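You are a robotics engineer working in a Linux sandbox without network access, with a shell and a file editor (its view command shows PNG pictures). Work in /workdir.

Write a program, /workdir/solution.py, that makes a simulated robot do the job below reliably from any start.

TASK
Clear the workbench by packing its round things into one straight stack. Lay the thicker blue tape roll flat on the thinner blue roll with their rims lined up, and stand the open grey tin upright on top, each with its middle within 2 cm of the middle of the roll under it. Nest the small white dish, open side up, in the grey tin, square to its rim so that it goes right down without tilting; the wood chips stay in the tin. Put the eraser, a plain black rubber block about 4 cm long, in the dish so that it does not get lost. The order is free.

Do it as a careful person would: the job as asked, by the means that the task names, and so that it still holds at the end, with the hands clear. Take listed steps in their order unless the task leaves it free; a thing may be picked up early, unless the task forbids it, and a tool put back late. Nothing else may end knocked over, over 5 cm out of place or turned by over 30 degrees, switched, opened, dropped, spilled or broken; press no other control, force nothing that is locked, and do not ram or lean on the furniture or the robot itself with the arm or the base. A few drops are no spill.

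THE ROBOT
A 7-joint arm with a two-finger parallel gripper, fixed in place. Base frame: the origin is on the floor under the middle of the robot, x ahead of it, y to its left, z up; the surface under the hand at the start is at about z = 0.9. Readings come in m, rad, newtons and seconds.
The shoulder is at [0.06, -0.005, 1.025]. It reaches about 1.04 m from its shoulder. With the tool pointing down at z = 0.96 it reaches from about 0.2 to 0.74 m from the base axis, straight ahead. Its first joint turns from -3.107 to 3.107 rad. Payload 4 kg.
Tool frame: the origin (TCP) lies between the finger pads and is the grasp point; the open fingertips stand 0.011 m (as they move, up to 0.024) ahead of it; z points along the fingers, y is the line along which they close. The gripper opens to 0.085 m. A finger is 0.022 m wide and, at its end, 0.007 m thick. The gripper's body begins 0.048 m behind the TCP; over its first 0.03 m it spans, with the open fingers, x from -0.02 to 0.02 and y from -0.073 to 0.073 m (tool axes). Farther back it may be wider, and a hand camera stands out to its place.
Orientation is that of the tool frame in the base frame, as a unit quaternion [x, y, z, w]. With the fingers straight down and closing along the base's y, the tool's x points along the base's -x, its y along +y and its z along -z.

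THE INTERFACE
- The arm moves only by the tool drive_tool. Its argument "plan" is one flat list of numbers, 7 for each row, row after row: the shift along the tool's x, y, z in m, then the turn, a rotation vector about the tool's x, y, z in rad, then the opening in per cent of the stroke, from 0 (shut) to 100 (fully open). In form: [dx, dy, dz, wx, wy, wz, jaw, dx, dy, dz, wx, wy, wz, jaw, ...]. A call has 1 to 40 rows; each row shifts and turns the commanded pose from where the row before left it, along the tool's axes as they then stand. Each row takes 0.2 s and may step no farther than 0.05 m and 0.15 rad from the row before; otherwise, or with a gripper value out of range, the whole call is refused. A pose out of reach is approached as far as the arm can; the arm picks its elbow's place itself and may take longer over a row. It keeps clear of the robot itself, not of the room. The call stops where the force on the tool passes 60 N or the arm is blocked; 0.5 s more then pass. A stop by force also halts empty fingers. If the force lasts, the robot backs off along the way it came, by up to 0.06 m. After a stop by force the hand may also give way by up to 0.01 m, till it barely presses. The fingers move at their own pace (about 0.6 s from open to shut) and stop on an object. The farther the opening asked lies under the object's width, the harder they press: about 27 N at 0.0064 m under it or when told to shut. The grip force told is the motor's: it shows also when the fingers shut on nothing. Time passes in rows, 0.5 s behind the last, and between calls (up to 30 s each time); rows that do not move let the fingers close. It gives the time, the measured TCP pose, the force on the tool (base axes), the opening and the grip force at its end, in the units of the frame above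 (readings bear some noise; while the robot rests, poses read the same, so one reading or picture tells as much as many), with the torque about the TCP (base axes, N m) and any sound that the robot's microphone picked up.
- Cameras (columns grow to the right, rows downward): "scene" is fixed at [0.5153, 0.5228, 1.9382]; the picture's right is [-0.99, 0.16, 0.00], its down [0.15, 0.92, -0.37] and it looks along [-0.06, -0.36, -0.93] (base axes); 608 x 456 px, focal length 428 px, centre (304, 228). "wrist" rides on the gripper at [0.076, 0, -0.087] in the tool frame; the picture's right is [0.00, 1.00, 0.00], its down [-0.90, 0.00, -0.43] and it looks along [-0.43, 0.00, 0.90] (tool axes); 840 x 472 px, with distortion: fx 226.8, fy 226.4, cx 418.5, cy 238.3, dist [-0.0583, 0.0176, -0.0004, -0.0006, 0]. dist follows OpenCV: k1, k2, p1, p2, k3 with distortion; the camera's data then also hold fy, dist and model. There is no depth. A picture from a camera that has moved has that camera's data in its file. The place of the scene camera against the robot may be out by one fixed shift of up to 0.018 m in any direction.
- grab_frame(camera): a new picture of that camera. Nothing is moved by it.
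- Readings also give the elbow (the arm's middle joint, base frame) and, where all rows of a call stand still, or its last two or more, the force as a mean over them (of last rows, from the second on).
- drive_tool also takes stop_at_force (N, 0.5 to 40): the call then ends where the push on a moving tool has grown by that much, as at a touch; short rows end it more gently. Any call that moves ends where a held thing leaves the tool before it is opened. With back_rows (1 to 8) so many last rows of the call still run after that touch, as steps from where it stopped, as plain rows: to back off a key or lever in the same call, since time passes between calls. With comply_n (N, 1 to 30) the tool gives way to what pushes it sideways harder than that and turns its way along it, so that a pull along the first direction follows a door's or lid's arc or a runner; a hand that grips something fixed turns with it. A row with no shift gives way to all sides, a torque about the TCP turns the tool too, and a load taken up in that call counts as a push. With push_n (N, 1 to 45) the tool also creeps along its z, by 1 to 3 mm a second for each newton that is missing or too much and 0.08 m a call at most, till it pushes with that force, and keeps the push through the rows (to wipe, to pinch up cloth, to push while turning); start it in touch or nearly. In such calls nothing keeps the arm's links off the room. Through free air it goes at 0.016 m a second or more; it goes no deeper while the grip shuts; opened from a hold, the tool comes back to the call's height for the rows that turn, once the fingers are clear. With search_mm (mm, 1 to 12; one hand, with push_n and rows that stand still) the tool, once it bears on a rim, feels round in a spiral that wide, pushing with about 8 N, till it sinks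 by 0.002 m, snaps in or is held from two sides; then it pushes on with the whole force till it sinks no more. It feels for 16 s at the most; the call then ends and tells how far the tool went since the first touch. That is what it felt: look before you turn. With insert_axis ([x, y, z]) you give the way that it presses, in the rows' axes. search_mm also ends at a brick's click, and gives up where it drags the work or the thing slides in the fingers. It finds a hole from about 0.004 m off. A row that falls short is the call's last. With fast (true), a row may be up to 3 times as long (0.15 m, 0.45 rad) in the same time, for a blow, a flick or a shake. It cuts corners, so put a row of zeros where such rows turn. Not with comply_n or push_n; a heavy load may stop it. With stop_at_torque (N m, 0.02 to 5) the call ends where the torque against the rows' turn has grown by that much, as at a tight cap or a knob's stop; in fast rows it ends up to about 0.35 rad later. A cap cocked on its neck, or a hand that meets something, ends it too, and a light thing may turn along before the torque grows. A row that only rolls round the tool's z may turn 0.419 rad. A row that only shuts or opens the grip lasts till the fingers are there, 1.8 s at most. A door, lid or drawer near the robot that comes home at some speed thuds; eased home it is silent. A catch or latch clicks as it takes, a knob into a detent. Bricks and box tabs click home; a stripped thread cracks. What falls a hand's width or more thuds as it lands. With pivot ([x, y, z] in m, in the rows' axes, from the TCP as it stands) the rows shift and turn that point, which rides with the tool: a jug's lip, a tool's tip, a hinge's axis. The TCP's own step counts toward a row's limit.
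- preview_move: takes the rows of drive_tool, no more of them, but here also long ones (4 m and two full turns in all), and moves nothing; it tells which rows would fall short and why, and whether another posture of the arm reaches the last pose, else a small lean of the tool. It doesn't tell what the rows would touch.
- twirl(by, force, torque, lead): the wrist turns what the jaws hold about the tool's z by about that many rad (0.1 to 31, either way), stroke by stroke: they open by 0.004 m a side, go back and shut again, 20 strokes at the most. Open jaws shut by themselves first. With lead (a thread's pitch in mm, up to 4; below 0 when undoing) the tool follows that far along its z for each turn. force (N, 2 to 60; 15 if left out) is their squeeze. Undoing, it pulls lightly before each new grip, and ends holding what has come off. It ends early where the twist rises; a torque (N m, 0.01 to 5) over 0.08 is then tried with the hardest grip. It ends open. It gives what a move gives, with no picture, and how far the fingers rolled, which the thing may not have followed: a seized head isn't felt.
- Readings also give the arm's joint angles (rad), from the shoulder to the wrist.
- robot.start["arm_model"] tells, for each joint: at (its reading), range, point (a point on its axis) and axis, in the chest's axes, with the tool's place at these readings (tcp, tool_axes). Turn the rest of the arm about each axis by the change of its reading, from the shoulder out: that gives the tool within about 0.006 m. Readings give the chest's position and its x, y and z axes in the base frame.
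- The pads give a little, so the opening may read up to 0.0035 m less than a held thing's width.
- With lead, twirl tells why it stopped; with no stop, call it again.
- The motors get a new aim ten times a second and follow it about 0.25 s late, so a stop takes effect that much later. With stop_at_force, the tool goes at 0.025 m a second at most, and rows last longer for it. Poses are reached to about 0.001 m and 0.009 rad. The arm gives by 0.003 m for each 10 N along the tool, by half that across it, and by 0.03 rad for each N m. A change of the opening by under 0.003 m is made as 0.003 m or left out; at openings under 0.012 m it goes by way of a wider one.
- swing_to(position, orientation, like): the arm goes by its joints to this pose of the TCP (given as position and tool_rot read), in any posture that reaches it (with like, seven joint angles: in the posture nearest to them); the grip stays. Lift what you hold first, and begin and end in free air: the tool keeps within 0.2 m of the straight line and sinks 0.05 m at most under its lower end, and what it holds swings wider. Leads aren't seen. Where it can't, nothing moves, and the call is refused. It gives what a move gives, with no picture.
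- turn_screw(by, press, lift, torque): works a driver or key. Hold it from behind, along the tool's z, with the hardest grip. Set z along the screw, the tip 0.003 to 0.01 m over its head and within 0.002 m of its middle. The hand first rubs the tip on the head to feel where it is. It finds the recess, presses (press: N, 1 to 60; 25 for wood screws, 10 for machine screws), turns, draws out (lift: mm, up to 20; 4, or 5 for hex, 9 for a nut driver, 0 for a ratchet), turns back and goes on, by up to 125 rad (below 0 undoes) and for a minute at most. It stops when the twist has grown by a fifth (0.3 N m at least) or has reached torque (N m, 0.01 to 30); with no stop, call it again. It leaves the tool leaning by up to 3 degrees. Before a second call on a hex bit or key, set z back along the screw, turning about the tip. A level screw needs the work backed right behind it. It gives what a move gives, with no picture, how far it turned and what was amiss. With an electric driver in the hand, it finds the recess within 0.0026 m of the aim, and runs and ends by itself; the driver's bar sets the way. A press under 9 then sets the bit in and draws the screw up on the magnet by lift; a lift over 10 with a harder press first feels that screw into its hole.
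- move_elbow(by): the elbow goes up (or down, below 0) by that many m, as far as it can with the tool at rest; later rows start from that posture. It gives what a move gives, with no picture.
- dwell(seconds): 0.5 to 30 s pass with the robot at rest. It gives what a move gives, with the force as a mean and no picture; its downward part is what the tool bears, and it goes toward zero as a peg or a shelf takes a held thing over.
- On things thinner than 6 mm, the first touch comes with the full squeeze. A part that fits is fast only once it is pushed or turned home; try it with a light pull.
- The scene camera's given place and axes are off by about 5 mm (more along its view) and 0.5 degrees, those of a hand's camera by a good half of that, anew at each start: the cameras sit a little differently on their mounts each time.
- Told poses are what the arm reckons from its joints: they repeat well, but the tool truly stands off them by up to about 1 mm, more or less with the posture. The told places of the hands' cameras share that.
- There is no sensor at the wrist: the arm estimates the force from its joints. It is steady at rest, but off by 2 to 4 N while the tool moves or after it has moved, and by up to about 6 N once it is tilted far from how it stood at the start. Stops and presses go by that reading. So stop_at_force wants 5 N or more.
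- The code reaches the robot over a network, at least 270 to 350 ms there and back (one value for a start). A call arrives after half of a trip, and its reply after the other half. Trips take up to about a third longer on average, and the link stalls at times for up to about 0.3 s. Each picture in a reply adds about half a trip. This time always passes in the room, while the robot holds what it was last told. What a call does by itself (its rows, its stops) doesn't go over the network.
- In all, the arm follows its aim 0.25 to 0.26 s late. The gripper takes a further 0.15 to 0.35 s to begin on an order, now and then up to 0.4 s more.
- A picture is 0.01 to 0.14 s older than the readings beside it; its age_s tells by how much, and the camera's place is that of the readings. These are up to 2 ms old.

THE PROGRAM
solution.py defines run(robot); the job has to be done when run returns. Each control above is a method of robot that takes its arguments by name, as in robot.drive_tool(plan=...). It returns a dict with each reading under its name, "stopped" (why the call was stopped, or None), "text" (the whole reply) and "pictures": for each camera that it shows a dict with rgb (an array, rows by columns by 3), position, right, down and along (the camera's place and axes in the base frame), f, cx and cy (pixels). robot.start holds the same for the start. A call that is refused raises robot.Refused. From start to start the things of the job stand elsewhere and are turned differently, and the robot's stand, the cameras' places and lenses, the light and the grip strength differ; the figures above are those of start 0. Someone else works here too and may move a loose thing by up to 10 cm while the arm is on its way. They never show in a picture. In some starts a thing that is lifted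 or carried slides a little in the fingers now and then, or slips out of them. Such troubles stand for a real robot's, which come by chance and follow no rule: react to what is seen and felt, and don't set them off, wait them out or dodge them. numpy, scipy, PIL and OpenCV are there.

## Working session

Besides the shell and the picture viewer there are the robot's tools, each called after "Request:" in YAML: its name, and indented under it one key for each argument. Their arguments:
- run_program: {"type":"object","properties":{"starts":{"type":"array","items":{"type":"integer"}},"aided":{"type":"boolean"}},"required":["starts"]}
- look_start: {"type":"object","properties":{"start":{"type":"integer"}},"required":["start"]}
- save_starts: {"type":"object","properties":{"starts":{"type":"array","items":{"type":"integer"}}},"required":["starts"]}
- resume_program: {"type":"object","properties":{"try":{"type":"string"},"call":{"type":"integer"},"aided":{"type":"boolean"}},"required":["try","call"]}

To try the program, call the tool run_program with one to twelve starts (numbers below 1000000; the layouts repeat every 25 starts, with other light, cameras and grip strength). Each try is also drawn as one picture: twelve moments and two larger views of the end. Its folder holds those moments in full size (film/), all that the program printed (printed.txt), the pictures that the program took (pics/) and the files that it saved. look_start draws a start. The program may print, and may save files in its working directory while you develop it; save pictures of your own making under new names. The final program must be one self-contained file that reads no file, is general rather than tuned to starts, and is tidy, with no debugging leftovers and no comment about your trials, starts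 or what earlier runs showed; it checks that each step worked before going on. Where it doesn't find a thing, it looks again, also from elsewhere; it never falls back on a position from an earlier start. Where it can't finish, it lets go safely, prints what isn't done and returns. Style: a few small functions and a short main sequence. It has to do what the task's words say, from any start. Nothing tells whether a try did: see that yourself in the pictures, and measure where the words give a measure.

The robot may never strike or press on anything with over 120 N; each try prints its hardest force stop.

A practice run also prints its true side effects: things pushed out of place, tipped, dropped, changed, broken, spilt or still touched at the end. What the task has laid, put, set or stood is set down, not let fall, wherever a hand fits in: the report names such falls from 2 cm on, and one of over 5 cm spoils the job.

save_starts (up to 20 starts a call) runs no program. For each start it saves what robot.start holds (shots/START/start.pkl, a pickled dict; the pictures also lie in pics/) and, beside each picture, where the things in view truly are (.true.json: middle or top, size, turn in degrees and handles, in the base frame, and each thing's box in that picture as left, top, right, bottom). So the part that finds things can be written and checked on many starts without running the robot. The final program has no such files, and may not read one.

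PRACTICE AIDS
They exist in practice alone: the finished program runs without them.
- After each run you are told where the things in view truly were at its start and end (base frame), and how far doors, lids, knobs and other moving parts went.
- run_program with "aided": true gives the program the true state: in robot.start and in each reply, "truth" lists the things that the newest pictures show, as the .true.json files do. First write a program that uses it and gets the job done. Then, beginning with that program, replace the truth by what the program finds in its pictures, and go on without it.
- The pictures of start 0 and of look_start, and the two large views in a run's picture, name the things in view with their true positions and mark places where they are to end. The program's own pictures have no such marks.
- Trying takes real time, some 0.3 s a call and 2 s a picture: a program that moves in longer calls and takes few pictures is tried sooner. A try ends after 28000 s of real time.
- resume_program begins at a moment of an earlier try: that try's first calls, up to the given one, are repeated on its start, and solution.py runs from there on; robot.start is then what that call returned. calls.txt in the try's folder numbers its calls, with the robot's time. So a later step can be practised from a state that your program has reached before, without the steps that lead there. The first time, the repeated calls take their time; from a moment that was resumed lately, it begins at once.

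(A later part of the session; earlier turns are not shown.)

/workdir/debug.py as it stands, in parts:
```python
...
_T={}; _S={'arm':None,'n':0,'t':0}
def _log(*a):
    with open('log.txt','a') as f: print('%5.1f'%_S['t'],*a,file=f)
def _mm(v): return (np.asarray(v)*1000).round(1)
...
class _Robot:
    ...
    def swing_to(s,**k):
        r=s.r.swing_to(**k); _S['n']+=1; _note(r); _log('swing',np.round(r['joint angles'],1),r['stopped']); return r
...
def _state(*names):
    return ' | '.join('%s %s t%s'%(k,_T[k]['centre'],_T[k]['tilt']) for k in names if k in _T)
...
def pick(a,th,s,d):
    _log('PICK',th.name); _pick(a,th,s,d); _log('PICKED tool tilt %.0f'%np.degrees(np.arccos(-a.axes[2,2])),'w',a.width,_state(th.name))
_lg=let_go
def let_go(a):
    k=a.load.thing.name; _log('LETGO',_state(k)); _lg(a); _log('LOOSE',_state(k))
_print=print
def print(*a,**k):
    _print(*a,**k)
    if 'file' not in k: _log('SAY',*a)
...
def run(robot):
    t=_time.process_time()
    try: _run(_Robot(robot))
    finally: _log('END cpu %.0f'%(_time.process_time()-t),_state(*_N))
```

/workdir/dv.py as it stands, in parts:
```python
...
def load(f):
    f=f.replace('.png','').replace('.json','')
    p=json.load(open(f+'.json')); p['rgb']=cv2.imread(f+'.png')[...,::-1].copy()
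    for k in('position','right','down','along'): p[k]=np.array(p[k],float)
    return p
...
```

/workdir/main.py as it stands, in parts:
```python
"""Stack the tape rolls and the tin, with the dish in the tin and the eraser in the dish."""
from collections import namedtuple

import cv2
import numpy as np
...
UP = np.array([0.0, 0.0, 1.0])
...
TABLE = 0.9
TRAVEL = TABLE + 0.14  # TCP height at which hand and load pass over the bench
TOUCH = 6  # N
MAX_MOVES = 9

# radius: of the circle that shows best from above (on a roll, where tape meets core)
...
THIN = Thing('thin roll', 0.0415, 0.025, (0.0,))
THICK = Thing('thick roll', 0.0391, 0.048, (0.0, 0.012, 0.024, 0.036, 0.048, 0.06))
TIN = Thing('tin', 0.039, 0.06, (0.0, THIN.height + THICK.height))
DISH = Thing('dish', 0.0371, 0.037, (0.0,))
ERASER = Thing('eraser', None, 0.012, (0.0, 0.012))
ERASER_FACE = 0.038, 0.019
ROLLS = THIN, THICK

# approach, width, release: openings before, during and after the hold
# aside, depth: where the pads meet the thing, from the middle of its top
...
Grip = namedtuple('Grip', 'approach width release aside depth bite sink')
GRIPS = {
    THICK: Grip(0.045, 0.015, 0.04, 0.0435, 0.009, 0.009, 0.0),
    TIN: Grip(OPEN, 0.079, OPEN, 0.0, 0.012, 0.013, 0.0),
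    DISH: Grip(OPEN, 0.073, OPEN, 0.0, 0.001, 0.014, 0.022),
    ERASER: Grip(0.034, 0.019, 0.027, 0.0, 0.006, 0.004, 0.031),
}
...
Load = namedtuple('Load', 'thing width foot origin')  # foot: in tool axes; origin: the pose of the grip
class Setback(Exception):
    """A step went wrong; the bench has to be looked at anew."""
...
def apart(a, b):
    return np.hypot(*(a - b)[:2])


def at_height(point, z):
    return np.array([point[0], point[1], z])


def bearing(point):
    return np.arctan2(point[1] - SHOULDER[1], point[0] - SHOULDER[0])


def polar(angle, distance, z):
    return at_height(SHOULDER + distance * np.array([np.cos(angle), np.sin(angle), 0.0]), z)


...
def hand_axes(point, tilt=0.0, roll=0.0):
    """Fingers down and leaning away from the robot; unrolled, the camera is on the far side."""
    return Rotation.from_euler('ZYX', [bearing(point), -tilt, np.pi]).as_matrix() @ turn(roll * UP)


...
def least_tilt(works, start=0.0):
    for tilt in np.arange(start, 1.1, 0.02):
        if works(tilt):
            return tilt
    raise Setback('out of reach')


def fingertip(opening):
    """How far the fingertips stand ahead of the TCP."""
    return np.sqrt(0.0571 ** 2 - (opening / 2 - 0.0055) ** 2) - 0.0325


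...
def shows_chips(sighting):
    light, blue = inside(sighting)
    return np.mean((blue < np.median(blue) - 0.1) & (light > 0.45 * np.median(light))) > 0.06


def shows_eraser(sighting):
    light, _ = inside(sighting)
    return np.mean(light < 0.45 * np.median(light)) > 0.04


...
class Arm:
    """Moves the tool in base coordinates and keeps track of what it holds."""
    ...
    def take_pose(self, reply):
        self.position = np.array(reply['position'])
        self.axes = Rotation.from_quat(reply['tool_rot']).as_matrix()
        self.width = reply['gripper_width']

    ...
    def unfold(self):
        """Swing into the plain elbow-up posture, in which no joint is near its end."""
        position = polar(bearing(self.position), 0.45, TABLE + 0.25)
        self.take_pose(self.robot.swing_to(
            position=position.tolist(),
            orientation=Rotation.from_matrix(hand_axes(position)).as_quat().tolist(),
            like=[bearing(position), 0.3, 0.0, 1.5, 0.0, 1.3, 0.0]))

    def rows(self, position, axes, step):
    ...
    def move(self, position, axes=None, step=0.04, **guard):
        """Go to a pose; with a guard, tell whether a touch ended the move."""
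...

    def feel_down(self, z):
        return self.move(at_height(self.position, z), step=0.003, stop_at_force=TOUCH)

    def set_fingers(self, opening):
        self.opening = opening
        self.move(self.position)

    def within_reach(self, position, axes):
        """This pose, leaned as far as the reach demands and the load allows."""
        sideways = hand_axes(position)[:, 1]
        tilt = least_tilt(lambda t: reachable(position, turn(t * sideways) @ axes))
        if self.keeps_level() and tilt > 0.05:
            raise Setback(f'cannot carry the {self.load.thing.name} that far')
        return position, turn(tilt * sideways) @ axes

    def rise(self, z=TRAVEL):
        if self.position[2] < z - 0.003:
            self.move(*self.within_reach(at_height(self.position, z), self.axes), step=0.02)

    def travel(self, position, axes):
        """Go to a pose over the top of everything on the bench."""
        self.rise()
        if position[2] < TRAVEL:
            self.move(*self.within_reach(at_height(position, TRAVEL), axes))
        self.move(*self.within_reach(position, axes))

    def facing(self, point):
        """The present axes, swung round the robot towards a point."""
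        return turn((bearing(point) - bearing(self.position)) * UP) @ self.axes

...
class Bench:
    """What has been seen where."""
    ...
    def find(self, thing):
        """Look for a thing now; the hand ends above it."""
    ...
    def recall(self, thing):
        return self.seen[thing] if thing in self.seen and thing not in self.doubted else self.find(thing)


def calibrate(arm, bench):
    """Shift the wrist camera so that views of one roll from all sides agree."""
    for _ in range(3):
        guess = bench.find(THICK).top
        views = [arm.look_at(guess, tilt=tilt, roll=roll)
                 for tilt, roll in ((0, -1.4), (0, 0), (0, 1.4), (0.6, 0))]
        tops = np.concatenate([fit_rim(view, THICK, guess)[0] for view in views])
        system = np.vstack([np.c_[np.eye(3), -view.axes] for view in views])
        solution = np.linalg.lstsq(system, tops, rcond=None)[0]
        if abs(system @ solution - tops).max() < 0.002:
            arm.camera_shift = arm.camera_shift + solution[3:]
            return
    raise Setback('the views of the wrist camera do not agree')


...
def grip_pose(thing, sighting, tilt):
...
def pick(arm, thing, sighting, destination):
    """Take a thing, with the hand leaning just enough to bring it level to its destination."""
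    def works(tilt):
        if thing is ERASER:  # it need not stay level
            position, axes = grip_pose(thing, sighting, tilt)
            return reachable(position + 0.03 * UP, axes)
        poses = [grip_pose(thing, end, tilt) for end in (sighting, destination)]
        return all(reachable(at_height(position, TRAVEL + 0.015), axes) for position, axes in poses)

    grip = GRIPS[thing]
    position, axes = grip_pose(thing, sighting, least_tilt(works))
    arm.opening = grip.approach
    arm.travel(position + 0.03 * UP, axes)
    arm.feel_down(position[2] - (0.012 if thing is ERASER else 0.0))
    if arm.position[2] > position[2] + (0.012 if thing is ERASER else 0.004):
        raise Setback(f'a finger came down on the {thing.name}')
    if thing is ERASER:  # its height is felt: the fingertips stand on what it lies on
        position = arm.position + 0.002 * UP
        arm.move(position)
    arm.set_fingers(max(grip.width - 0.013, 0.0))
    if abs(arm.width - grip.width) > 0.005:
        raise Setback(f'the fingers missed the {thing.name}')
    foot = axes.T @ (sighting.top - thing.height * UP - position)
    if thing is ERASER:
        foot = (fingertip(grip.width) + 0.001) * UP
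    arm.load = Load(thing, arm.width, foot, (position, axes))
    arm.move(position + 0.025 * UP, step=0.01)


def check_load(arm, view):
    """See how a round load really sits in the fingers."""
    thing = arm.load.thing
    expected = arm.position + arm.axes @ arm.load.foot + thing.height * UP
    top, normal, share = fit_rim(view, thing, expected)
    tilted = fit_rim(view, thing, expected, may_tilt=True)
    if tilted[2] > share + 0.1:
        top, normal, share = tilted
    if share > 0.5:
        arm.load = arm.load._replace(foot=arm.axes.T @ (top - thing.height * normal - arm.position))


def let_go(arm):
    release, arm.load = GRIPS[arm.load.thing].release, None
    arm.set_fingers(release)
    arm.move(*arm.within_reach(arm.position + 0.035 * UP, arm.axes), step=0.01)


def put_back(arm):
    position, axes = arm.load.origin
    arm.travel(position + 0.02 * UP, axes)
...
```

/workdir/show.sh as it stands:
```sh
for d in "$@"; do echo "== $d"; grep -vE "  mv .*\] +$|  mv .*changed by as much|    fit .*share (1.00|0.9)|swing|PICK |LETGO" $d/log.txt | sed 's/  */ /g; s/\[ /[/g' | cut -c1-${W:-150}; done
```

View /workdir/start0/pics/000_scene.png

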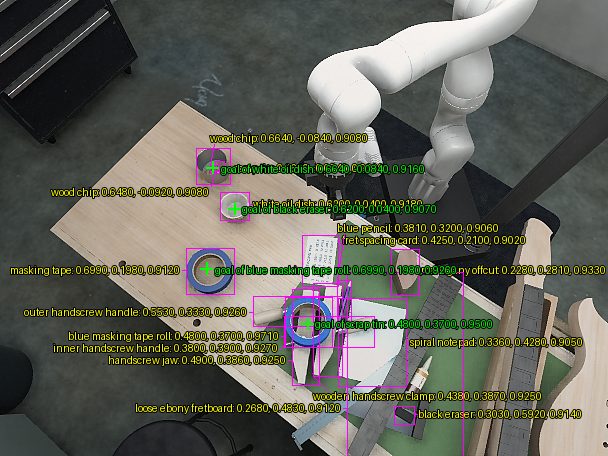

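```bash
cd /workdir; ls; ls runs | tail -30; ./show.sh runs/012_start3 | head -70; cat shots/0/pics/*scene*.true.json | head -c 2500
```

```text
aided.py
base_exp.py
debug.py
det.py
ds.py
dv.py
main.py
mont.py
pics
runs
shots
show.sh
solution.py
start0
summ.sh
t1.py
t2.py
t3.py
tab.py
v
vis.py
z1.py
z2.py
003_start0
004_start0
005_start0
006_start0
006_start1
006_start14
006_start15
006_start2
006_start4
006_start5
006_start8
007_start0
007_start8
008_start0
008_start24
009_start24
010_start11
010_start12
010_start18
010_start24
010_start3
010_start7
011_start18
011_start3
012_start12
012_start24
012_start3
013_start12
{"time_s": 0.0, "things": [{"name": "blue masking tape roll", "centre": [0.48, 0.37, 0.971], "size": [0.104, 0.104, 0.048], "yaw": -45.0, "tilt": 0, "foot_top_z": [0.946, 0.995], "box": [285, 297, 332, 347]}, {"name": "masking tape", "centre": [0.699, 0.198, 0.912], "size": [0.112, 0.112, 0.025], "yaw": 42.0, "tilt": 0, "foot_top_z": [0.9, 0.925], "box": [186, 248, 234, 294]}, {"name": "scrap tin", "centre": [0.664, -0.084, 0.93], "size": [0.08, 0.078, 0.06], "yaw": -63.0, "tilt": 0, "foot_top_z": [0.9, 0.96], "box": [196, 148, 230, 184]}, {"name": "white oil dish", "centre": [0.62, 0.04, 0.918], "size": [0.074, 0.072, 0.037], "yaw": 40.0, "tilt": 0, "foot_top_z": [0.9, 0.937], "box": [220, 192, 249, 220]}, {"name": "black eraser", "centre": [0.303, 0.592, 0.914], "size": [0.04, 0.02, 0.012], "yaw": -39.0, "tilt": 0, "foot_top_z": [0.908, 0.92], "box": [394, 406, 414, 424]}, {"name": "fret spacing card", "centre": [0.425, 0.21, 0.902], "size": [0.127, 0.076, 0.0], "yaw": -107.0, "tilt": 0, "foot_top_z": [0.902, 0.903], "box": [302, 235, 338, 286]}, {"name": "blue pencil", "centre": [0.381, 0.32, 0.906], "size": [0.107, 0.009, 0.008], "yaw": -117.0, "tilt":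 0, "foot_top_z": [0.902, 0.91], "box": [337, 280, 351, 322]}, {"name": "mahogany offcut", "centre": [0.228, 0.281, 0.933], "size": [0.095, 0.057, 0.061], "yaw": -90.0, "tilt": 0, "foot_top_z": [0.902, 0.963], "box": [391, 249, 419, 295]}, {"name": "wooden handscrew clamp", "centre": [0.438, 0.387, 0.925], "size": [0.207, 0.037, 0.044], "yaw": -108.0, "tilt": 0, "foot_top_z": [0.902, 0.947], "box": [313, 283, 342, 376]}, {"name": "inner handscrew handle", "centre": [0.38, 0.39, 0.927], "handles": [[0.359, 0.388, 0.927]], "moves": "turns", "axis": [-1.0, -0.1, 0.01], "pivot": [0.414, 0.393, 0.927], "now": -0.0, "shut_open": [0.0, 360.0], "box": [284, 316, 374, 347]}, {"name": "outer handscrew handle", "centre": [0.553, 0.333, 0.926], "handles": [[0.575, 0.335, 0.925]], "moves": "turns", "axis": [1.0, 0.1, -0.01], "pivot": [0.52, 0.33, 0.926], "now": -0.0, "shut_open": [0.0, 360.0], "box": [253, 296, 342, 326]}, {"name": "handscrew jaw", "centre": [0.49, 0.386, 0.925], "moves": "turns", "axis": [0.01, 0.0, 1.0], "pivot": [0.496, 0.401, 0.924], "now": -0.0, "shut_open": [-12.0, 38.0], "box": [292, 289, 319, 385]}, {"name": "spiral notepad", "centre": [0.336, 0.428, 0.905], "size": [0.183, 0.132, 0.006], "yaw": -111.0, "tilt": 0, "foot_top_z": [0.902, 0.908], "box": [338, 298, 406, 386]}, {"name": "loose ebonbash: ./show.sh: Permission denied
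```

```bash
cd /workdir; bash show.sh runs/012_start3 runs/012_start24; python3 - <<'E'
import json
t=json.load(open('/workdir/shots/0/pics/000_scene.true.json'))
for x in t['things']: print(x['name'],x['centre'],x.get('size'))
print([k for k in t])
E
```

```text
== runs/012_start3
 11.1 FOUND thin roll [0.5837 0.1846 0.9265] err [-1.3 0.6 2. ] calls 3
 15.7 FOUND thick roll [0.4433 0.4052 0.9977] err [-1.7 0.2 2.7] calls 3
 31.7 CALIB [0.9 -2.5 1. ]
 34.6 FOUND thin roll [0.5855 0.1843 0.9243] err [0.5 0.3 -0.2] calls 2
 37.1 FOUND thick roll [0.4451 0.406 0.9958] err [0.1 1. 0.8] calls 2
 38.7 FOUND thick roll [0.4452 0.4061 0.9958] err [0.2 1.1 0.8] calls 2
 47.5 PICKED tool tilt 0 w 0.0157 thick roll [0.444, 0.406, 0.995] t0
 51.4 FOUND thin roll [0.5856 0.1846 0.9246] err [0.6 0.6 0.1] calls 3
 51.4 fit thick roll moved [-1.1 0.2 -2.5] err [-1.8 -1. -1. ] share 0.67
 51.4 HELD thick roll moved [-1.4 0.3 -2.5] err [-2.1 -1. -1. ] share 0.72 normal [0.03 0.03 1. ] tilt 2 true 0
 61.9 LOOSE thick roll [0.587, 0.185, 0.949] t0
 64.7 FOUND thick roll [0.587 0.1854 0.9743] err [-0. 0.4 1.3] calls 3
 69.5 fit tin moved [-0.2 -1.6 2.4] err [-161.2 217.9 2.4] share 0.48
 74.6 fit tin moved [-3.2 0.3 2.7] err [-146.2 233.3 2.7] share 0.48
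 79.5 fit tin moved [0.6 0.2 4.9] err [0.1 0.7 4.9] share 0.89
 79.5 FOUND tin [0.7321 -0.0313 0.96 ] err [0.1 0.7 -0. ] chips 0.26 dark 0.01 calls 13
 83.0 FOUND dish [0.4965 -0.0009 0.937 ] err [0.5 0.1 0.5] chips 0.00 dark 0.00 calls 3
 94.6 FOUND eraser [0.2672 0.6282 0.924 ] err [-0.8 1.2 4. ] yaw err 0.3 calls 7
107.2 PICKED tool tilt 0 w 0.0184 eraser [0.269, 0.629, 0.939] t0
114.4 FOUND dish [0.4964 -0.0009 0.937 ] err [0.4 0.1 0.5] chips 0.00 dark 0.00 calls 3
124.6 MOVED dish [0.496, -0.002, 0.918] [0.495, -0.002, 0.953] tilt 0 tcp before 0.011 after 0.046
124.6 MOVED eraser [0.495, -0.002, 0.91] [0.493, -0.002, 0.944] tilt 0 tcp before 0.019 after 0.054
124.6 LOOSE eraser [0.493, -0.002, 0.944] t0
126.2 MOVED dish [0.495, -0.002, 0.953] [0.495, -0.003, 1.029] tilt 0 tcp before 0.011 after 0.087
126.2 MOVED eraser [0.493, -0.002, 0.944] [0.494, -0.003, 1.02] tilt 0 tcp before 0.020 after 0.096
127.4 MOVED dish [0.495, -0.003, 1.029] [0.446, 0.024, 0.932] tilt 54 tcp before 0.011 after 0.077
127.4 MOVED eraser [0.494, -0.003, 1.02] [0.443, 0.023, 0.925] tilt 58 tcp before 0.020 after 0.078
127.4 mv 77 [0.4186 -0.0015 1.0395] F [-0.5, 0.9, 0.1] w 0.0273 j [0.5 0.1 0.6 1.8 -0.1 1.3 0.1] [('heard', 'thud')]
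127.4 MOVED dish [0.446, 0.024, 0.932] [0.427, -0.002, 0.921] tilt 4 tcp before 0.114 after 0.114
127.4 MOVED eraser [0.443, 0.023, 0.925] [0.427, -0.001, 0.912] tilt 4 tcp before 0.120 after 0.120
129.1 FOUND dish [0.4274 -0.0008 0.937 ] err [0.4 0.2 0.5] chips 0.00 dark 0.09 calls 5
130.6 FOUND dish [0.4272 -0.0007 0.937 ] err [0.2 0.3 0.5] chips 0.00 dark 0.09 calls 2
140.1 PICKED tool tilt 8 w 0.0732 dish [0.427, 0.0, 0.944] t0
143.7 FOUND tin [0.7322 -0.0313 0.96 ] err [0.2 0.7 -0. ] chips 0.26 dark 0.00 calls 3
143.7 fit dish moved [-3.7 0.1 -2.4] err [-3.4 -0.7 -2.4] share 0.72
143.7 HELD dish moved [-3. 0.1 -0.8] err [-2.6 -0.7 -0.7] share 0.73 normal [-0.04 0.02 1. ] tilt 3 true 0
152.4 MOVED dish [0.736, -0.031, 0.958] [0.731, -0.032, 0.942] tilt 3 tcp before 0.019 after 0.019
152.4 MOVED eraser [0.735, -0.03, 0.95] [0.73, -0.03, 0.934] tilt 3 tcp before 0.027 after 0.027
154.0 LOOSE dish [0.731, -0.032, 0.942] t3
161.6 FOUND tin [0.7319 -0.0314 0.96 ] err [-0.1 -0.4 -0. ] chips 0.00 dark 0.21 calls 3
163.1 FOUND tin [0.7319 -0.0313 0.96 ] err [-0.1 -0.3 -0. ] chips 0.00 dark 0.21 calls 2
172.1 PICKED tool tilt 8 w 0.0791 tin [0.732, -0.031, 0.955] t0
176.5 FOUND thick roll [0.5871 0.1854 0.9742] err [0.1 0.4 1.2] calls 3
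176.5 fit tin moved [-2.8 -0.1 -1.7] err [-2.5 -0.6 -1.8] share 0.82
176.5 HELD tin moved [-3.3 -0.3 -3.5] err [-3. -0.9 -3.5] share 0.93 normal [0.04 0.02 1. ] tilt 3 true 0
187.1 LOOSE tin [0.593, 0.188, 1.003] t0
188.5 fit tin moved [0.7 -0.3 4.3] err [-3.6 -1.3 4.3] share 0.70
188.5 FOUND tin [0.5894 0.1867 1.033 ] err [-3.6 -1.3 0. ] chips 0.00 dark 0.20 calls 2
188.5 SAY Done.
190.5 END cpu 5 thick roll [0.587, 0.185, 0.949] t0 | thin roll [0.585, 0.184, 0.912] t0 | tin [0.593, 0.188, 1.003] t0 | dish [0.593, 0.187, 1.015] t
== runs/012_start24
 12.2 FOUND thin roll [0.8311 0.2772 0.9236] err [0.1 4.2 -0.9] calls 3
 17.5 FOUND thick roll [0.5141 0.4076 0.9945] err [-1.9 2.6 -0.5] calls 3
 33.5 CALIB [2.6 -0.3 -1. ]
 36.9 FOUND thin roll [0.8325 0.2746 0.9243] err [1.5 1.6 -0.2] calls 2
 40.1 FOUND thick roll [0.5163 0.4059 0.9952] err [0.3 0.9 0.2] calls 2
 41.6 FOUND thick roll [0.5163 0.4062 0.9953] err [0.3 1.2 0.3] calls 2
 51.0 PICKED tool tilt 32 w 0.0164 thick roll [0.514, 0.405, 0.996] t1
 54.8 FOUND thin roll [0.8326 0.2749 0.9243] err [1.6 1.9 -0.2] calls 3
 54.8 fit thick roll moved [0.2 -0.1 -5.5] err [0.3 0.3 -2.9] share 0.68
 54.8 HELD thick roll moved [-0.4 -1.2 -1.8] err [-0.2 -0.9 0.8] share 0.72 normal [-0.07 0.05 1. ] tilt 5 true 4
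 65.1 LOOSE thick roll [0.833, 0.273, 0.949] t0
 67.7 FOUND thick roll [0.8335 0.274 0.9737] err [0.5 1. 0.7] calls 3
 72.2 fit tin moved [0.9 1.1 4.3] err [0.9 0.6 4.3] share 0.88
 72.2 FOUND tin [0.7299 -0.1341 0.96 ] err [0.9 0.9 -0. ] chips 0.24 dark 0.00 calls 3
 75.8 FOUND dish [0.5897 0.0739 0.937 ] err [0.7 0.9 0.5] chips 0.00 dark 0.00 calls 3
 82.1 FOUND eraser [0.3382 0.6285 0.924 ] err [0.2 1.5 4. ] yaw err 0.5 calls 3
 94.7 PICKED tool tilt 5 w 0.0185 eraser [0.341, 0.627, 0.938] t5
101.1 FOUND dish [0.5899 0.074 0.937 ] err [0.9 1. 0.5] chips 0.00 dark 0.00 calls 3
111.2 LOOSE eraser [0.588, 0.073, 0.91] t0
114.2 FOUND dish [0.5898 0.0742 0.937 ] err [0.8 1.2 0.5] chips 0.00 dark 0.13 calls 3
115.8 FOUND dish [0.5898 0.0741 0.937 ] err [0.8 1.1 0.5] chips 0.00 dark 0.13 calls 2
125.1 PICKED tool tilt 10 w 0.0731 dish [0.589, 0.075, 0.943] t0
128.7 fit tin moved [0.3 -0.3 2.8] err [-0.3 0.6 2.8] share 0.77
128.7 FOUND tin [0.7292 -0.1345 0.96 ] err [0.2 0.5 -0. ] chips 0.24 dark 0.00 calls 3
128.7 fit dish moved [-1. 0.1 -0.9] err [0. 0.3 0.1] share 0.74
128.7 HELD dish moved [-1.5 0.1 -2.9] err [-0.4 0.4 -1.8] share 0.93 normal [0.05 -0.01 1. ] tilt 3 true 0
137.5 MOVED dish [0.732, -0.135, 0.958] [0.73, -0.134, 0.946] tilt 3 tcp before 0.019 after 0.019
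137.5 MOVED eraser [0.73, -0.134, 0.95] [0.73, -0.134, 0.937] tilt 3 tcp before 0.027 after 0.027
139.1 LOOSE dish [0.73, -0.134, 0.946] t3
146.8 FOUND tin [0.731 -0.1342 0.96 ] err [2. 0.8 -0. ] chips 0.00 dark 0.10 calls 3
148.3 FOUND tin [0.7308 -0.134 0.96 ] err [1.8 1. -0. ] chips 0.00 dark 0.10 calls 2
158.5 PICKED tool tilt 33 w 0.0788 tin [0.729, -0.135, 0.955] t0
160.0 mv 93 [0.7305 -0.1349 1.04 ] F [-0.5, -0.4, 0.4] w 0.0661 j [-0.1 0.5 0.2 1.3 -0.2 0.7 0.1] stopped in row 4: the held thing left the tool; the 
160.0 SAY Setback: the tin slipped out of the fingers
167.2 FOUND thick roll [0.8335 0.2738 0.9744] err [0.5 0.8 1.4] calls 2
170.9 FOUND tin [0.7295 -0.1351 0.96 ] err [0.5 0.9 -0. ] chips 0.00 dark 0.12 calls 2
172.6 FOUND tin [0.7296 -0.1353 0.96 ] err [0.6 0.7 -0. ] chips 0.00 dark 0.11 calls 2
182.8 PICKED tool tilt 33 w 0.0788 tin [0.729, -0.136, 0.954] t0
185.5 mv 107 [0.7307 -0.1268 1.039 ] F [0.9, 0.4, 0.5] w 0.0661 j [-0.2 0.5 -0. 1.3 0. 0.7 -0. ] stopped in row 1: the held thing left the tool; the c
185.5 SAY Setback: the tin slipped out of the fingers
192.5 FOUND thick roll [0.8333 0.274 0.9743] err [0.3 1. 1.3] calls 2
198.3 FOUND tin [0.7244 -0.1639 0.96 ] err [0.4 0.1 -0. ] chips 0.00 dark 0.09 calls 4
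200.6 FOUND tin [0.7244 -0.1642 0.96 ] err [0.4 -0.2 -0. ] chips 0.00 dark 0.08 calls 2
211.6 PICKED tool tilt 33 w 0.0777 tin [0.724, -0.166, 0.954] t0
216.0 FOUND thick roll [0.8331 0.274 0.974 ] err [0.1 1. 1. ] calls 3
216.0 fit tin moved [-0.7 -2.8 -2.8] err [-1. -1.4 -2.9] share 0.73
216.0 HELD tin moved [-1.9 -2.5 -1. ] err [-2.2 -1. -1.1] share 0.79 normal [-0.09 0.06 0.99] tilt 6 true 4
225.6 LOOSE tin [0.833, 0.274, 1.003] t6
227.2 FOUND tin [0.833 0.2726 1.033 ] err [-0. -1.4 0. ] chips 0.00 dark 0.22 calls 2
227.2 SAY Done.
229.3 END cpu 5 thick roll [0.833, 0.273, 0.949] t0 | thin roll [0.831, 0.273, 0.912] t0 | tin [0.833, 0.274, 1.003] t6 | dish [0.832, 0.272, 1.018] t
blue masking tape roll [0.48, 0.37, 0.971] [0.104, 0.104, 0.048]
masking tape [0.699, 0.198, 0.912] [0.112, 0.112, 0.025]
scrap tin [0.664, -0.084, 0.93] [0.08, 0.078, 0.06]
white oil dish [0.62, 0.04, 0.918] [0.074, 0.072, 0.037]
black eraser [0.303, 0.592, 0.914] [0.04, 0.02, 0.012]
fret spacing card [0.425, 0.21, 0.902] [0.127, 0.076, 0.0]
blue pencil [0.381, 0.32, 0.906] [0.107, 0.009, 0.008]
mahogany offcut [0.228, 0.281, 0.933] [0.095, 0.057, 0.061]
wooden handscrew clamp [0.438, 0.387, 0.925] [0.207, 0.037, 0.044]
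inner handscrew handle [0.38, 0.39, 0.927] None
outer handscrew handle [0.553, 0.333, 0.926] None
handscrew jaw [0.49, 0.386, 0.925] None
spiral notepad [0.336, 0.428, 0.905] [0.183, 0.132, 0.006]
loose ebony fretboard [0.268, 0.483, 0.912] [0.47, 0.059, 0.006]
wood chip [0.648, -0.092, 0.908] [0.034, 0.014, 0.009]
wood chip [0.664, -0.084, 0.908] [0.03, 0.014, 0.009]
['time_s', 'things']
```

```bash
cd /workdir; grep -H MOVED runs/0{06,07,08,09,10,11}*/log.txt 2>/dev/null | sed 's/  */ /g; s/\[ /[/g; s/runs\///; s/\/log.txt//' | cut -c1-140 | head -40; python3 - <<'E'
import json,numpy as np
for l in open('/workdir/runs/012_start24/pics.jsonl'):
    d=json.loads(l)
    if d['held']: print(d['n'],d['held'],np.round(d['p'],3),'tool tilt %.1f'%np.degrees(np.arccos(-d['R'][2][2])),d['truth'][d['held']]['tilt'])
E
```

```text
009_start24: MOVED eraser [0.59, 0.074, 0.91] [0.59 0.073 0.985] tilt 0 dist tcp 0.106
009_start24: MOVED eraser [0.59, 0.073, 0.984] [0.621 -0.114 0.984] tilt 0 dist tcp 0.192
009_start24: MOVED eraser [0.621, -0.114, 0.984] [0.729 -0.136 0.984] tilt 0 dist tcp 0.114
009_start24: MOVED eraser [0.729, -0.135, 0.984] [0.729 -0.135 0.946] tilt 0 dist tcp 0.007
009_start24: MOVED eraser [0.729, -0.135, 0.946] [0.729 -0.135 0.937] tilt 1 dist tcp 0.031
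009_start24: MOVED dish [0.729, -0.133, 0.945] [0.729 -0.133 1.035] tilt 1 dist tcp 0.093
009_start24: MOVED eraser [0.729, -0.133, 0.937] [0.729 -0.133 1.026] tilt 1 dist tcp 0.101
009_start24: MOVED dish [0.729, -0.132, 1.034] [0.723 0.245 1.034] tilt 1 dist tcp 0.377
009_start24: MOVED eraser [0.729, -0.133, 1.026] [0.723 0.245 1.025] tilt 1 dist tcp 0.378
009_start24: MOVED dish [0.723, 0.245, 1.034] [0.826 0.283 1.035] tilt 1 dist tcp 0.110
009_start24: MOVED eraser [0.724, 0.245, 1.025] [0.826 0.282 1.026] tilt 1 dist tcp 0.109
009_start24: MOVED dish [0.826, 0.282, 1.034] [0.826 0.282 1.018] tilt 1 dist tcp 0.012
009_start24: MOVED eraser [0.826, 0.282, 1.026] [0.826 0.282 1.01 ] tilt 1 dist tcp 0.004
010_start18: MOVED tin [0.585, -0.228, 0.93] [0.58 -0.244 0.93 ] tilt 0 dist tcp 0.108
010_start18: MOVED dish [0.581, -0.226, 0.962] [0.575 -0.242 0.962] tilt 35 dist tcp 0.079
010_start18: MOVED eraser [0.577, -0.225, 0.954] [0.572 -0.24 0.954] tilt 35 dist tcp 0.088
010_start18: MOVED tin [0.58, -0.244, 0.93] [0.572 -0.25 0.93 ] tilt 0 dist tcp 0.119
010_start18: MOVED dish [0.575, -0.242, 0.962] [0.568 -0.248 0.962] tilt 35 dist tcp 0.095
010_start18: MOVED eraser [0.572, -0.24, 0.954] [0.565 -0.244 0.954] tilt 35 dist tcp 0.103
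29 thick roll [0.684 0.211 1.042] tool tilt 32.3 4
30 thick roll [0.684 0.211 1.042] tool tilt 32.3 4
56 eraser [0.517 0.064 1.039] tool tilt 0.3 2
74 dish [ 0.64  -0.117  1.04 ] tool tilt 10.3 0
75 dish [ 0.64  -0.117  1.04 ] tool tilt 10.3 0
124 tin [0.698 0.225 1.054] tool tilt 33.2 4
125 tin [0.698 0.225 1.054] tool tilt 33.2 4
```

```bash
cd /workdir; cp main.py v/main_old1.py; python3 - <<'E'
s=open('main.py').read()
def rep(a,b):
    global s
    assert s.count(a)==1,(s.count(a),a)
    s=s.replace(a,b)
rep("from collections import namedtuple\n","from collections import namedtuple\nfrom contextlib import suppress\n")
rep("MAX_MOVES = 9\n","MAX_SETBACKS = 10\n")
rep("ROLLS = THIN, THICK\n","ROLLS = THIN, THICK\nSTEPS = (THICK, THIN), (ERASER, DISH), (DISH, TIN), (TIN, THICK)\n")
rep("Grip(0.034, 0.019, 0.027,","Grip(0.034, 0.019, 0.025,")
rep('''        position = polar(bearing(self.position), 0.45, TABLE + 0.25)
        self.take_pose(self.robot.swing_to(
            position=position.tolist(),
            orientation=Rotation.from_matrix(hand_axes(position)).as_quat().tolist(),
            like=[bearing(position), 0.3, 0.0, 1.5, 0.0, 1.3, 0.0]))
''','''        for aside, distance in ((0.0, 0.35), (0.0, 0.45), (0.5, 0.35), (-0.5, 0.35)):
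            position = polar(bearing(self.position) + aside, distance, TABLE + 0.35)
            with suppress(self.robot.Refused):
                self.take_pose(self.robot.swing_to(
                    position=position.tolist(),
                    orientation=Rotation.from_matrix(hand_axes(position)).as_quat().tolist(),
                    like=[bearing(position), 0.0, 0.0, 1.5, 0.0, 1.6, 0.0]))
                return
''')
rep('''        """Go to a pose over the top of everything on the bench."""
        self.rise()
        if position[2] < TRAVEL:
            self.move(*self.within_reach(at_height(position, TRAVEL), axes))
        self.move(*self.within_reach(position, axes))
''','''        """Go above a pose, over the top of everything on the bench."""
        self.rise()
        self.move(*self.within_reach(at_height(position, max(position[2], TRAVEL)), axes))

    def settle(self, position, axes, beyond):
        """Come down on a pose until something touches, and tell how high above it that was."""
        self.travel(position, axes)
        touched = self.move(position + 0.02 * UP, axes, step=0.004, stop_at_force=TOUCH)
        touched = touched or self.move(position - beyond * UP, step=0.003, stop_at_force=TOUCH)
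        return self.position[2] - position[2] if touched else -np.inf
''')
rep('''    def feel_down(self, z):
        return self.move(at_height(self.position, z), step=0.003, stop_at_force=TOUCH)

''','')
a=s.index("    grip = GRIPS[thing]\n    position, axes = grip_pose(thing, sighting, least_tilt(works))")
s=s[:a]+'''    grip = GRIPS[thing]
    position, axes = grip_pose(thing, sighting, least_tilt(works))
    arm.opening = grip.approach
    doubt = 0.012 if thing is ERASER else 0.0  # its height is felt, with the fingertips beside it
    if arm.settle(position, axes, doubt) > doubt + 0.004:
        raise Setback(f'a finger came down on the {thing.name}')
    foot = axes.T @ (sighting.top - thing.height * UP - position)
    if thing is ERASER:
        position, foot = arm.position + 0.002 * UP, (fingertip(grip.width) + 0.001) * UP
        arm.move(position)
    arm.set_fingers(max(grip.width - 0.013, 0.0))
    if abs(arm.width - grip.width) > 0.005:
        arm.set_fingers(grip.approach)
        raise Setback(f'the fingers missed the {thing.name}')
    arm.load = Load(thing, arm.width, foot, (position, axes))
    arm.move(position + 0.025 * UP, step=0.01)


def let_go(arm):
    thing = arm.load.thing
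    if thing is ERASER:  # the dish is narrowest at its floor, where opening fingers would wedge
        arm.move(arm.position + 0.004 * UP)
    arm.load = None
    arm.set_fingers(GRIPS[thing].release)
    arm.move(*arm.within_reach(arm.position + 0.035 * UP, arm.axes), step=0.01)


def put_back(arm):
    arm.settle(*arm.load.origin, 0.012)
    let_go(arm)


def lower_onto(arm, point):
    """Lower the load's foot onto a point, and tell whether it came to bear where it should."""
    thing, axes = arm.load.thing, arm.facing(point)
    if thing is ERASER:
        axes = arm.within_reach(point + 0.04 * UP, hand_axes(point))[1]
    if thing is TIN:  # it is barely wider than the roll's hole: a little aside, its edge cannot drop in
        point = point + 0.006 * axes[:, 1]
    position = point - GRIPS[thing].sink * UP - axes @ arm.load.foot
    return -np.inf < arm.settle(position, axes, 0.012) < 0.009


def seat_dish(arm, tin):
    """Press the dish's rim down flush with the tin's, with one fingertip on either side."""
    arm.opening, axes = 0.066, arm.facing(tin.top)
    arm.settle(tin.top - fingertip(arm.opening) * axes[:, 2], axes, 0.004)


def transfer(arm, bench, thing, onto):
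    destination = bench.recall(onto)
    source = bench.find(thing)
    bench.doubted |= {thing, onto} - {THIN}
    pick(arm, thing, source, destination)
    destination = bench.find(onto)
    if not lower_onto(arm, destination.top):
        raise Setback(f'the {thing.name} did not come to rest on the {onto.name}')
    let_go(arm)
    if thing is DISH:
        seat_dish(arm, destination)
    bench.seen[thing] = source._replace(top=destination.top + (thing.height - GRIPS[thing].sink) * UP)
    bench.doubted |= {onto} - set(ROLLS)


def next_step(bench, slack):
    """The first thing that is not yet in its place, and that place; None when all are."""
    thin, thick = bench.recall(THIN).top, bench.recall(THICK).top
    if apart(thick, thin) > slack or abs(thick[2] - thin[2] - THICK.height) > 0.007:
        return THICK, THIN
    tin = bench.recall(TIN)
    if shows_chips(tin):
        return (DISH, TIN) if shows_eraser(bench.recall(DISH)) else (ERASER, DISH)
    if not shows_eraser(tin):
        return ERASER, TIN
    if apart(tin.top, thick) > 0.014:
        return TIN, THICK
    return None


def recover(arm):
    """Set down what is still held and get clear of the bench."""
    with suppress(Setback):
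        if arm.load:
            put_back(arm)
    with suppress(Setback):
        if arm.load:
            let_go(arm)
        arm.rise()
        arm.unfold()


def run(robot):
    arm = Arm(robot)
    bench = Bench(arm)
    arm.unfold()
    step = STEPS[0]
    for attempt in range(len(STEPS) + MAX_SETBACKS):
        try:
            if not arm.camera_shift.any():
                calibrate(arm, bench)
            step = next_step(bench, 0.004 + 0.001 * attempt)
            if step is None:
                break
            transfer(arm, bench, *step)
        except Setback as trouble:
            print('Setback:', trouble)
            recover(arm)
    arm.rise(TABLE + 0.2)
    print('Done.' if step is None else f'Not done: {step[0].name} to {step[1].name}')
'''
rep('''            arm.camera_shift = arm.camera_shift + solution[3:]
''','''            arm.camera_shift = solution[3:]
            bench.doubted.add(THICK)
''')
open('main.py','w').write(s)

d=open('debug.py').read()
d=d.replace("_log('PICKED tool tilt %.0f'%np.degrees(np.arccos(-a.axes[2,2])),'w',a.width,_state(th.name))","_log('PICKED tool tilt %.0f'%np.degrees(np.arccos(-a.axes[2,2])),'w',a.width,_state(th.name))")
d=d.replace("_lg=let_go\n",'''_st=Arm.settle
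def _s(a,p,ax,b):
    r=_st(a,p,ax,b); _log('SETTLE %.1f'%(r*1000),a.load.thing.name if a.load else '-'); return r
Arm.settle=_s
_lg=let_go
''')
d=d.replace("k=a.load.thing.name; _log('LETGO',_state(k)); _lg(a); _log('LOOSE',_state(k))","k=a.load.thing.name; _log('INHAND slide',_mm(np.array(_T[k]['centre'])-UP*a.load.thing.height/2-a.position-a.axes@a.load.foot),_state(k)); _lg(a); _log('LOOSE',_state(k))")
d=d.replace("finally: _log('END cpu %.0f'%(_time.process_time()-t),_state(*_N))",'''finally:
        _log('END cpu %.0f'%(_time.process_time()-t),_state(*_N))
        if len(_T)==5:
            c={k:np.array(v['centre']) for k,v in _T.items()}
            _log('RESULT',*['%s %s t%s'%(a,_mm(c[a]-c[b]),_T[a]['tilt']) for a,b in (('thick roll','thin roll'),('tin','thick roll'),('dish','tin'),('eraser','dish'))])''')
open('debug.py','w').write(d)
E
cat main.py debug.py > solution.py; python3 -c "import solution"; sed -n '/^def pick/,/^def let_go/p' main.py
```

```text
def pick(arm, thing, sighting, destination):
    """Take a thing, with the hand leaning just enough to bring it level to its destination."""
    def works(tilt):
        if thing is ERASER:  # it need not stay level
            position, axes = grip_pose(thing, sighting, tilt)
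            return reachable(position + 0.03 * UP, axes)
        poses = [grip_pose(thing, end, tilt) for end in (sighting, destination)]
        return all(reachable(at_height(position, TRAVEL + 0.015), axes) for position, axes in poses)

    grip = GRIPS[thing]
    position, axes = grip_pose(thing, sighting, least_tilt(works))
    arm.opening = grip.approach
    doubt = 0.012 if thing is ERASER else 0.0  # its height is felt, with the fingertips beside it
    if arm.settle(position, axes, doubt) > doubt + 0.004:
        raise Setback(f'a finger came down on the {thing.name}')
    foot = axes.T @ (sighting.top - thing.height * UP - position)
    if thing is ERASER:
        position, foot = arm.position + 0.002 * UP, (fingertip(grip.width) + 0.001) * UP
        arm.move(position)
    arm.set_fingers(max(grip.width - 0.013, 0.0))
    if abs(arm.width - grip.width) > 0.005:
        arm.set_fingers(grip.approach)
        raise Setback(f'the fingers missed the {thing.name}')
    arm.load = Load(thing, arm.width, foot, (position, axes))
    arm.move(position + 0.025 * UP, step=0.01)


def let_go(arm):
```

Request:
run_program:
  starts: [12,3,6,9]
  aided: true

```text
start 12: the program ran to its end; ended at 200 s after 107 calls; force stops 0; side effects: none; picture: runs/014_start12/film.png
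truly, at the start (base frame, m): blue masking tape roll middle [0.48, 0.441, 0.971], turned -45.0 degrees; masking tape middle [0.822, 0.263, 0.912], turned -4.0 degrees; scrap tin middle [0.736, -0.029, 0.93], turned -153.0 degrees; white oil dish middle [0.704, 0.169, 0.918], turned -84.0 degrees; black eraser middle [0.303, 0.663, 0.914], turned -39.0 degrees; fret spacing card middle [0.425, 0.281, 0.902], turned -107.0 degrees; wood chip middle [0.728, -0.013, 0.908], turned -153.0 degrees
truly, at the end (base frame, m): blue masking tape roll middle [0.822, 0.267, 0.949], turned -66.0 degrees; masking tape middle [0.822, 0.263, 0.912], turned -4.0 degrees; scrap tin middle [0.824, 0.262, 1.003], turned -133.0 degrees; white oil dish middle [0.824, 0.262, 1.014], turned -81.0 degrees; black eraser middle [0.823, 0.262, 1.006], turned -162.0 degrees; outer handscrew handle middle [0.553, 0.404, 0.926], turned to 0.0 degrees (shut 0.0, open 360.0); fret spacing card middle [0.425, 0.281, 0.902], turned -107.0 degrees; handscrew jaw middle [0.49, 0.456, 0.925], turned to 0.0 degrees (shut -12.0, open 38.0); wooden handscrew clamp middle [0.438, 0.458, 0.925], turned -108.0 degrees; blue pencil middle [0.381, 0.391, 0.906], turned -117.0 degrees
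truly, parts that move: outer handscrew handle turns from 0 (shut) to 360 (open) degrees: -0 at the start, -0 to -0 on the way, 0 at the end; handscrew jaw turns from -12 (shut) to 38 (open) degrees: -0 at the start, -0 to -0 on the way, 0 at the end; inner handscrew handle turns from 0 (shut) to 360 (open) degrees: -0 at the start, -0 to -0 on the way, 0 at the end
Setback: the arm fell short
Done.

start 3: the program ran to its end; ended at 227 s after 127 calls; force stops 0; side effects: none; picture: runs/014_start3/film.png
truly, at the start (base frame, m): blue masking tape roll middle [0.445, 0.405, 0.971], turned -45.0 degrees; masking tape middle [0.585, 0.184, 0.912], turned 29.0 degrees; scrap tin middle [0.732, -0.032, 0.93], turned 10.0 degrees; white oil dish middle [0.496, -0.001, 0.918], turned 3.0 degrees; black eraser middle [0.268, 0.627, 0.914], turned -39.0 degrees; mahogany offcut middle [0.193, 0.317, 0.933], turned -90.0 degrees; blue pencil middle [0.346, 0.356, 0.906], turned -117.0 degrees; fret spacing card middle [0.389, 0.246, 0.902], turned -107.0 degrees; inner handscrew handle middle [0.345, 0.425, 0.927], turned to -0.0 degrees (shut 0.0, open 360.0); wooden handscrew clamp middle [0.402, 0.422, 0.925], turned -108.0 degrees; spiral notepad middle [0.301, 0.464, 0.905], turned -111.0 degrees; handscrew jaw middle [0.455, 0.421, 0.925], turned to -0.0 degrees (shut -12.0, open 38.0); loose ebony fretboard middle [0.233, 0.518, 0.912], turned -132.0 degrees; outer handscrew handle middle [0.518, 0.369, 0.926], turned to -0.0 degrees (shut 0.0, open 360.0); green bench mat middle [0.212, 0.519, 0.901], turned -45.0 degrees; small glue bottle middle [0.211, 0.555, 0.911], turned -133.0 degrees
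truly, at the end (base frame, m): blue masking tape roll middle [0.586, 0.185, 0.949], turned -66.0 degrees; masking tape middle [0.585, 0.184, 0.912], turned 29.0 degrees; scrap tin middle [0.589, 0.18, 1.003], turned 33.0 degrees; white oil dish middle [0.589, 0.179, 1.019], turned 22.0 degrees; black eraser middle [0.588, 0.179, 1.01], turned -161.0 degrees; fret spacing card middle [0.389, 0.246, 0.902], turned -107.0 degrees; outer handscrew handle middle [0.518, 0.369, 0.926], turned to 0.0 degrees (shut 0.0, open 360.0); handscrew jaw middle [0.455, 0.421, 0.925], turned to -0.0 degrees (shut -12.0, open 38.0); blue pencil middle [0.346, 0.356, 0.906], turned -117.0 degrees; wooden handscrew clamp middle [0.402, 0.422, 0.925], turned -108.0 degrees; inner handscrew handle middle [0.345, 0.425, 0.927], turned to -0.0 degrees (shut 0.0, open 360.0); mahogany offcut middle [0.193, 0.317, 0.933], turned -90.0 degrees; spiral notepad middle [0.301, 0.464, 0.905], turned -111.0 degrees
truly, parts that move: inner handscrew handle turns from 0 (shut) to 360 (open) degrees: -0 at the start, -0 to -0 on the way, -0 at the end; handscrew jaw turns from -12 (shut) to 38 (open) degrees: -0 at the start, -0 to -0 on the way, -0 at the end; outer handscrew handle turns from 0 (shut) to 360 (open) degrees: -0 at the start, -0 to -0 on the way, 0 at the end; blue bar clamp pad slides from 0 (shut) to 25 (open) mm: -0 at the start, -0 to -0 on the way, -0 at the end; blue bar clamp jaw slides from 0 (shut) to 420 (open) mm: 0 at the start, 0 to 0 on the way, 0 at the end; blue bar clamp handle turns from 0 (shut) to 360 (open) degrees: -0 at the start, -0 to -0 on the way, -0 at the end
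Done.

start 6: the program ran to its end; ended at 223 s after 126 calls; force stops 0; side effects: none; picture: runs/014_start6/film.png
truly, at the start (base frame, m): blue masking tape roll middle [0.516, 0.405, 0.971], turned -45.0 degrees; masking tape middle [0.758, 0.34, 0.912], turned -92.0 degrees; scrap tin middle [0.711, -0.157, 0.93], turned -58.0 degrees; white oil dish middle [0.568, 0.05, 0.918], turned 104.0 degrees; black eraser middle [0.338, 0.627, 0.914], turned -39.0 degrees; mahogany offcut middle [0.263, 0.317, 0.933], turned -90.0 degrees; fret spacing card middle [0.46, 0.246, 0.902], turned -107.0 degrees; blue pencil middle [0.416, 0.356, 0.906], turned -117.0 degrees; inner handscrew handle middle [0.416, 0.425, 0.927], turned to -0.0 degrees (shut 0.0, open 360.0); wooden handscrew clamp middle [0.473, 0.422, 0.925], turned -108.0 degrees; handscrew jaw middle [0.525, 0.421, 0.925], turned to -0.0 degrees (shut -12.0, open 38.0); spiral notepad middle [0.371, 0.464, 0.905], turned -111.0 degrees; outer handscrew handle middle [0.588, 0.369, 0.926], turned to -0.0 degrees (shut 0.0, open 360.0); loose ebony fretboard middle [0.303, 0.518, 0.912], turned -132.0 degrees; green bench mat middle [0.282, 0.519, 0.901], turned -45.0 degrees
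truly, at the end (base frame, m): blue masking tape roll middle [0.759, 0.34, 0.949], turned -57.0 degrees; masking tape middle [0.758, 0.34, 0.912], turned -92.0 degrees; scrap tin middle [0.763, 0.338, 1.003], turned -25.0 degrees; white oil dish middle [0.763, 0.338, 1.018], turned 121.0 degrees; black eraser middle [0.761, 0.338, 1.01], turned -157.0 degrees; outer handscrew handle middle [0.588, 0.369, 0.926], turned to -0.0 degrees (shut 0.0, open 360.0); handscrew jaw middle [0.525, 0.421, 0.925], turned to -0.0 degrees (shut -12.0, open 38.0); wooden handscrew clamp middle [0.473, 0.422, 0.925], turned -108.0 degrees; fret spacing card middle [0.46, 0.246, 0.902], turned -107.0 degrees; blue pencil middle [0.416, 0.356, 0.906], turned -117.0 degrees; inner handscrew handle middle [0.416, 0.425, 0.927], turned to -0.0 degrees (shut 0.0, open 360.0); spiral notepad middle [0.371, 0.464, 0.905], turned -111.0 degrees; steel hook rule middle [0.445, 0.58, 0.907], turned -154.0 degrees; mahogany offcut middle [0.263, 0.317, 0.933], turned -90.0 degrees
truly, parts that move: inner handscrew handle turns from 0 (shut) to 360 (open) degrees: -0 at the start, -0 to -0 on the way, -0 at the end; handscrew jaw turns from -12 (shut) to 38 (open) degrees: -0 at the start, -0 to -0 on the way, -0 at the end; outer handscrew handle turns from 0 (shut) to 360 (open) degrees: -0 at the start, -0 to -0 on the way, -0 at the end
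Setback: the tin slipped out of the fingers
Done.

start 9: the program ran to its end; ended at 207 s after 119 calls; force stops 0; side effects: none; picture: runs/014_start9/film.png
truly, at the start (base frame, m): blue masking tape roll middle [0.48, 0.441, 0.971], turned -45.0 degrees; masking tape middle [0.677, 0.303, 0.912], turned 97.0 degrees; scrap tin middle [0.794, 0.127, 0.93], turned 61.0 degrees; white oil dish middle [0.549, 0.149, 0.918], turned 29.0 degrees; black eraser middle [0.303, 0.663, 0.914], turned -39.0 degrees; mahogany offcut middle [0.228, 0.352, 0.933], turned -90.0 degrees; blue pencil middle [0.381, 0.391, 0.906], turned -117.0 degrees; inner handscrew handle middle [0.38, 0.461, 0.927], turned to -0.0 degrees (shut 0.0, open 360.0); fret spacing card middle [0.425, 0.281, 0.902], turned -107.0 degrees; spiral notepad middle [0.336, 0.499, 0.905], turned -111.0 degrees; loose ebony fretboard middle [0.268, 0.554, 0.912], turned -132.0 degrees; wooden handscrew clamp middle [0.438, 0.458, 0.925], turned -108.0 degrees; green bench mat middle [0.247, 0.554, 0.901], turned -45.0 degrees; handscrew jaw middle [0.49, 0.456, 0.925], turned to -0.0 degrees (shut -12.0, open 38.0); small glue bottle middle [0.246, 0.591, 0.911], turned -133.0 degrees; guitar neck middle [0.04, 0.587, 0.976], turned 63.0 degrees
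truly, at the end (base frame, m): blue masking tape roll middle [0.678, 0.304, 0.949], turned -62.0 degrees; masking tape middle [0.677, 0.303, 0.912], turned 97.0 degrees; scrap tin middle [0.679, 0.299, 1.003], turned 76.0 degrees; white oil dish middle [0.679, 0.299, 1.018], turned 33.0 degrees; black eraser middle [0.678, 0.299, 1.01], turned -158.0 degrees; outer handscrew handle middle [0.553, 0.404, 0.926], turned to -0.0 degrees (shut 0.0, open 360.0); fret spacing card middle [0.425, 0.281, 0.902], turned -107.0 degrees; handscrew jaw middle [0.49, 0.456, 0.925], turned to -0.0 degrees (shut -12.0, open 38.0); wooden handscrew clamp middle [0.438, 0.458, 0.925], turned -108.0 degrees; blue pencil middle [0.381, 0.391, 0.906], turned -117.0 degrees; inner handscrew handle middle [0.38, 0.461, 0.927], turned to -0.0 degrees (shut 0.0, open 360.0); spiral notepad middle [0.336, 0.499, 0.905], turned -111.0 degrees; mahogany offcut middle [0.228, 0.352, 0.933], turned -90.0 degrees; steel hook rule middle [0.41, 0.616, 0.907], turned -154.0 degrees
truly, parts that move: inner handscrew handle turns from 0 (shut) to 360 (open) degrees: -0 at the start, -0 to -0 on the way, -0 at the end; handscrew jaw turns from -12 (shut) to 38 (open) degrees: -0 at the start, -0 to -0 on the way, -0 at the end; outer handscrew handle turns from 0 (shut) to 360 (open) degrees: -0 at the start, -0 to -0 on the way, -0 at the end; blue bar clamp pad slides from 0 (shut) to 25 (open) mm: -0 at the start, -0 to -0 on the way, -0 at the end; blue bar clamp jaw slides from 0 (shut) to 420 (open) mm: 0 at the start, 0 to 0 on the way, 0 at the end; blue bar clamp handle turns from 0 (shut) to 360 (open) degrees: -0 at the start, -0 to -0 on the way, -0 at the end
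Done.
```

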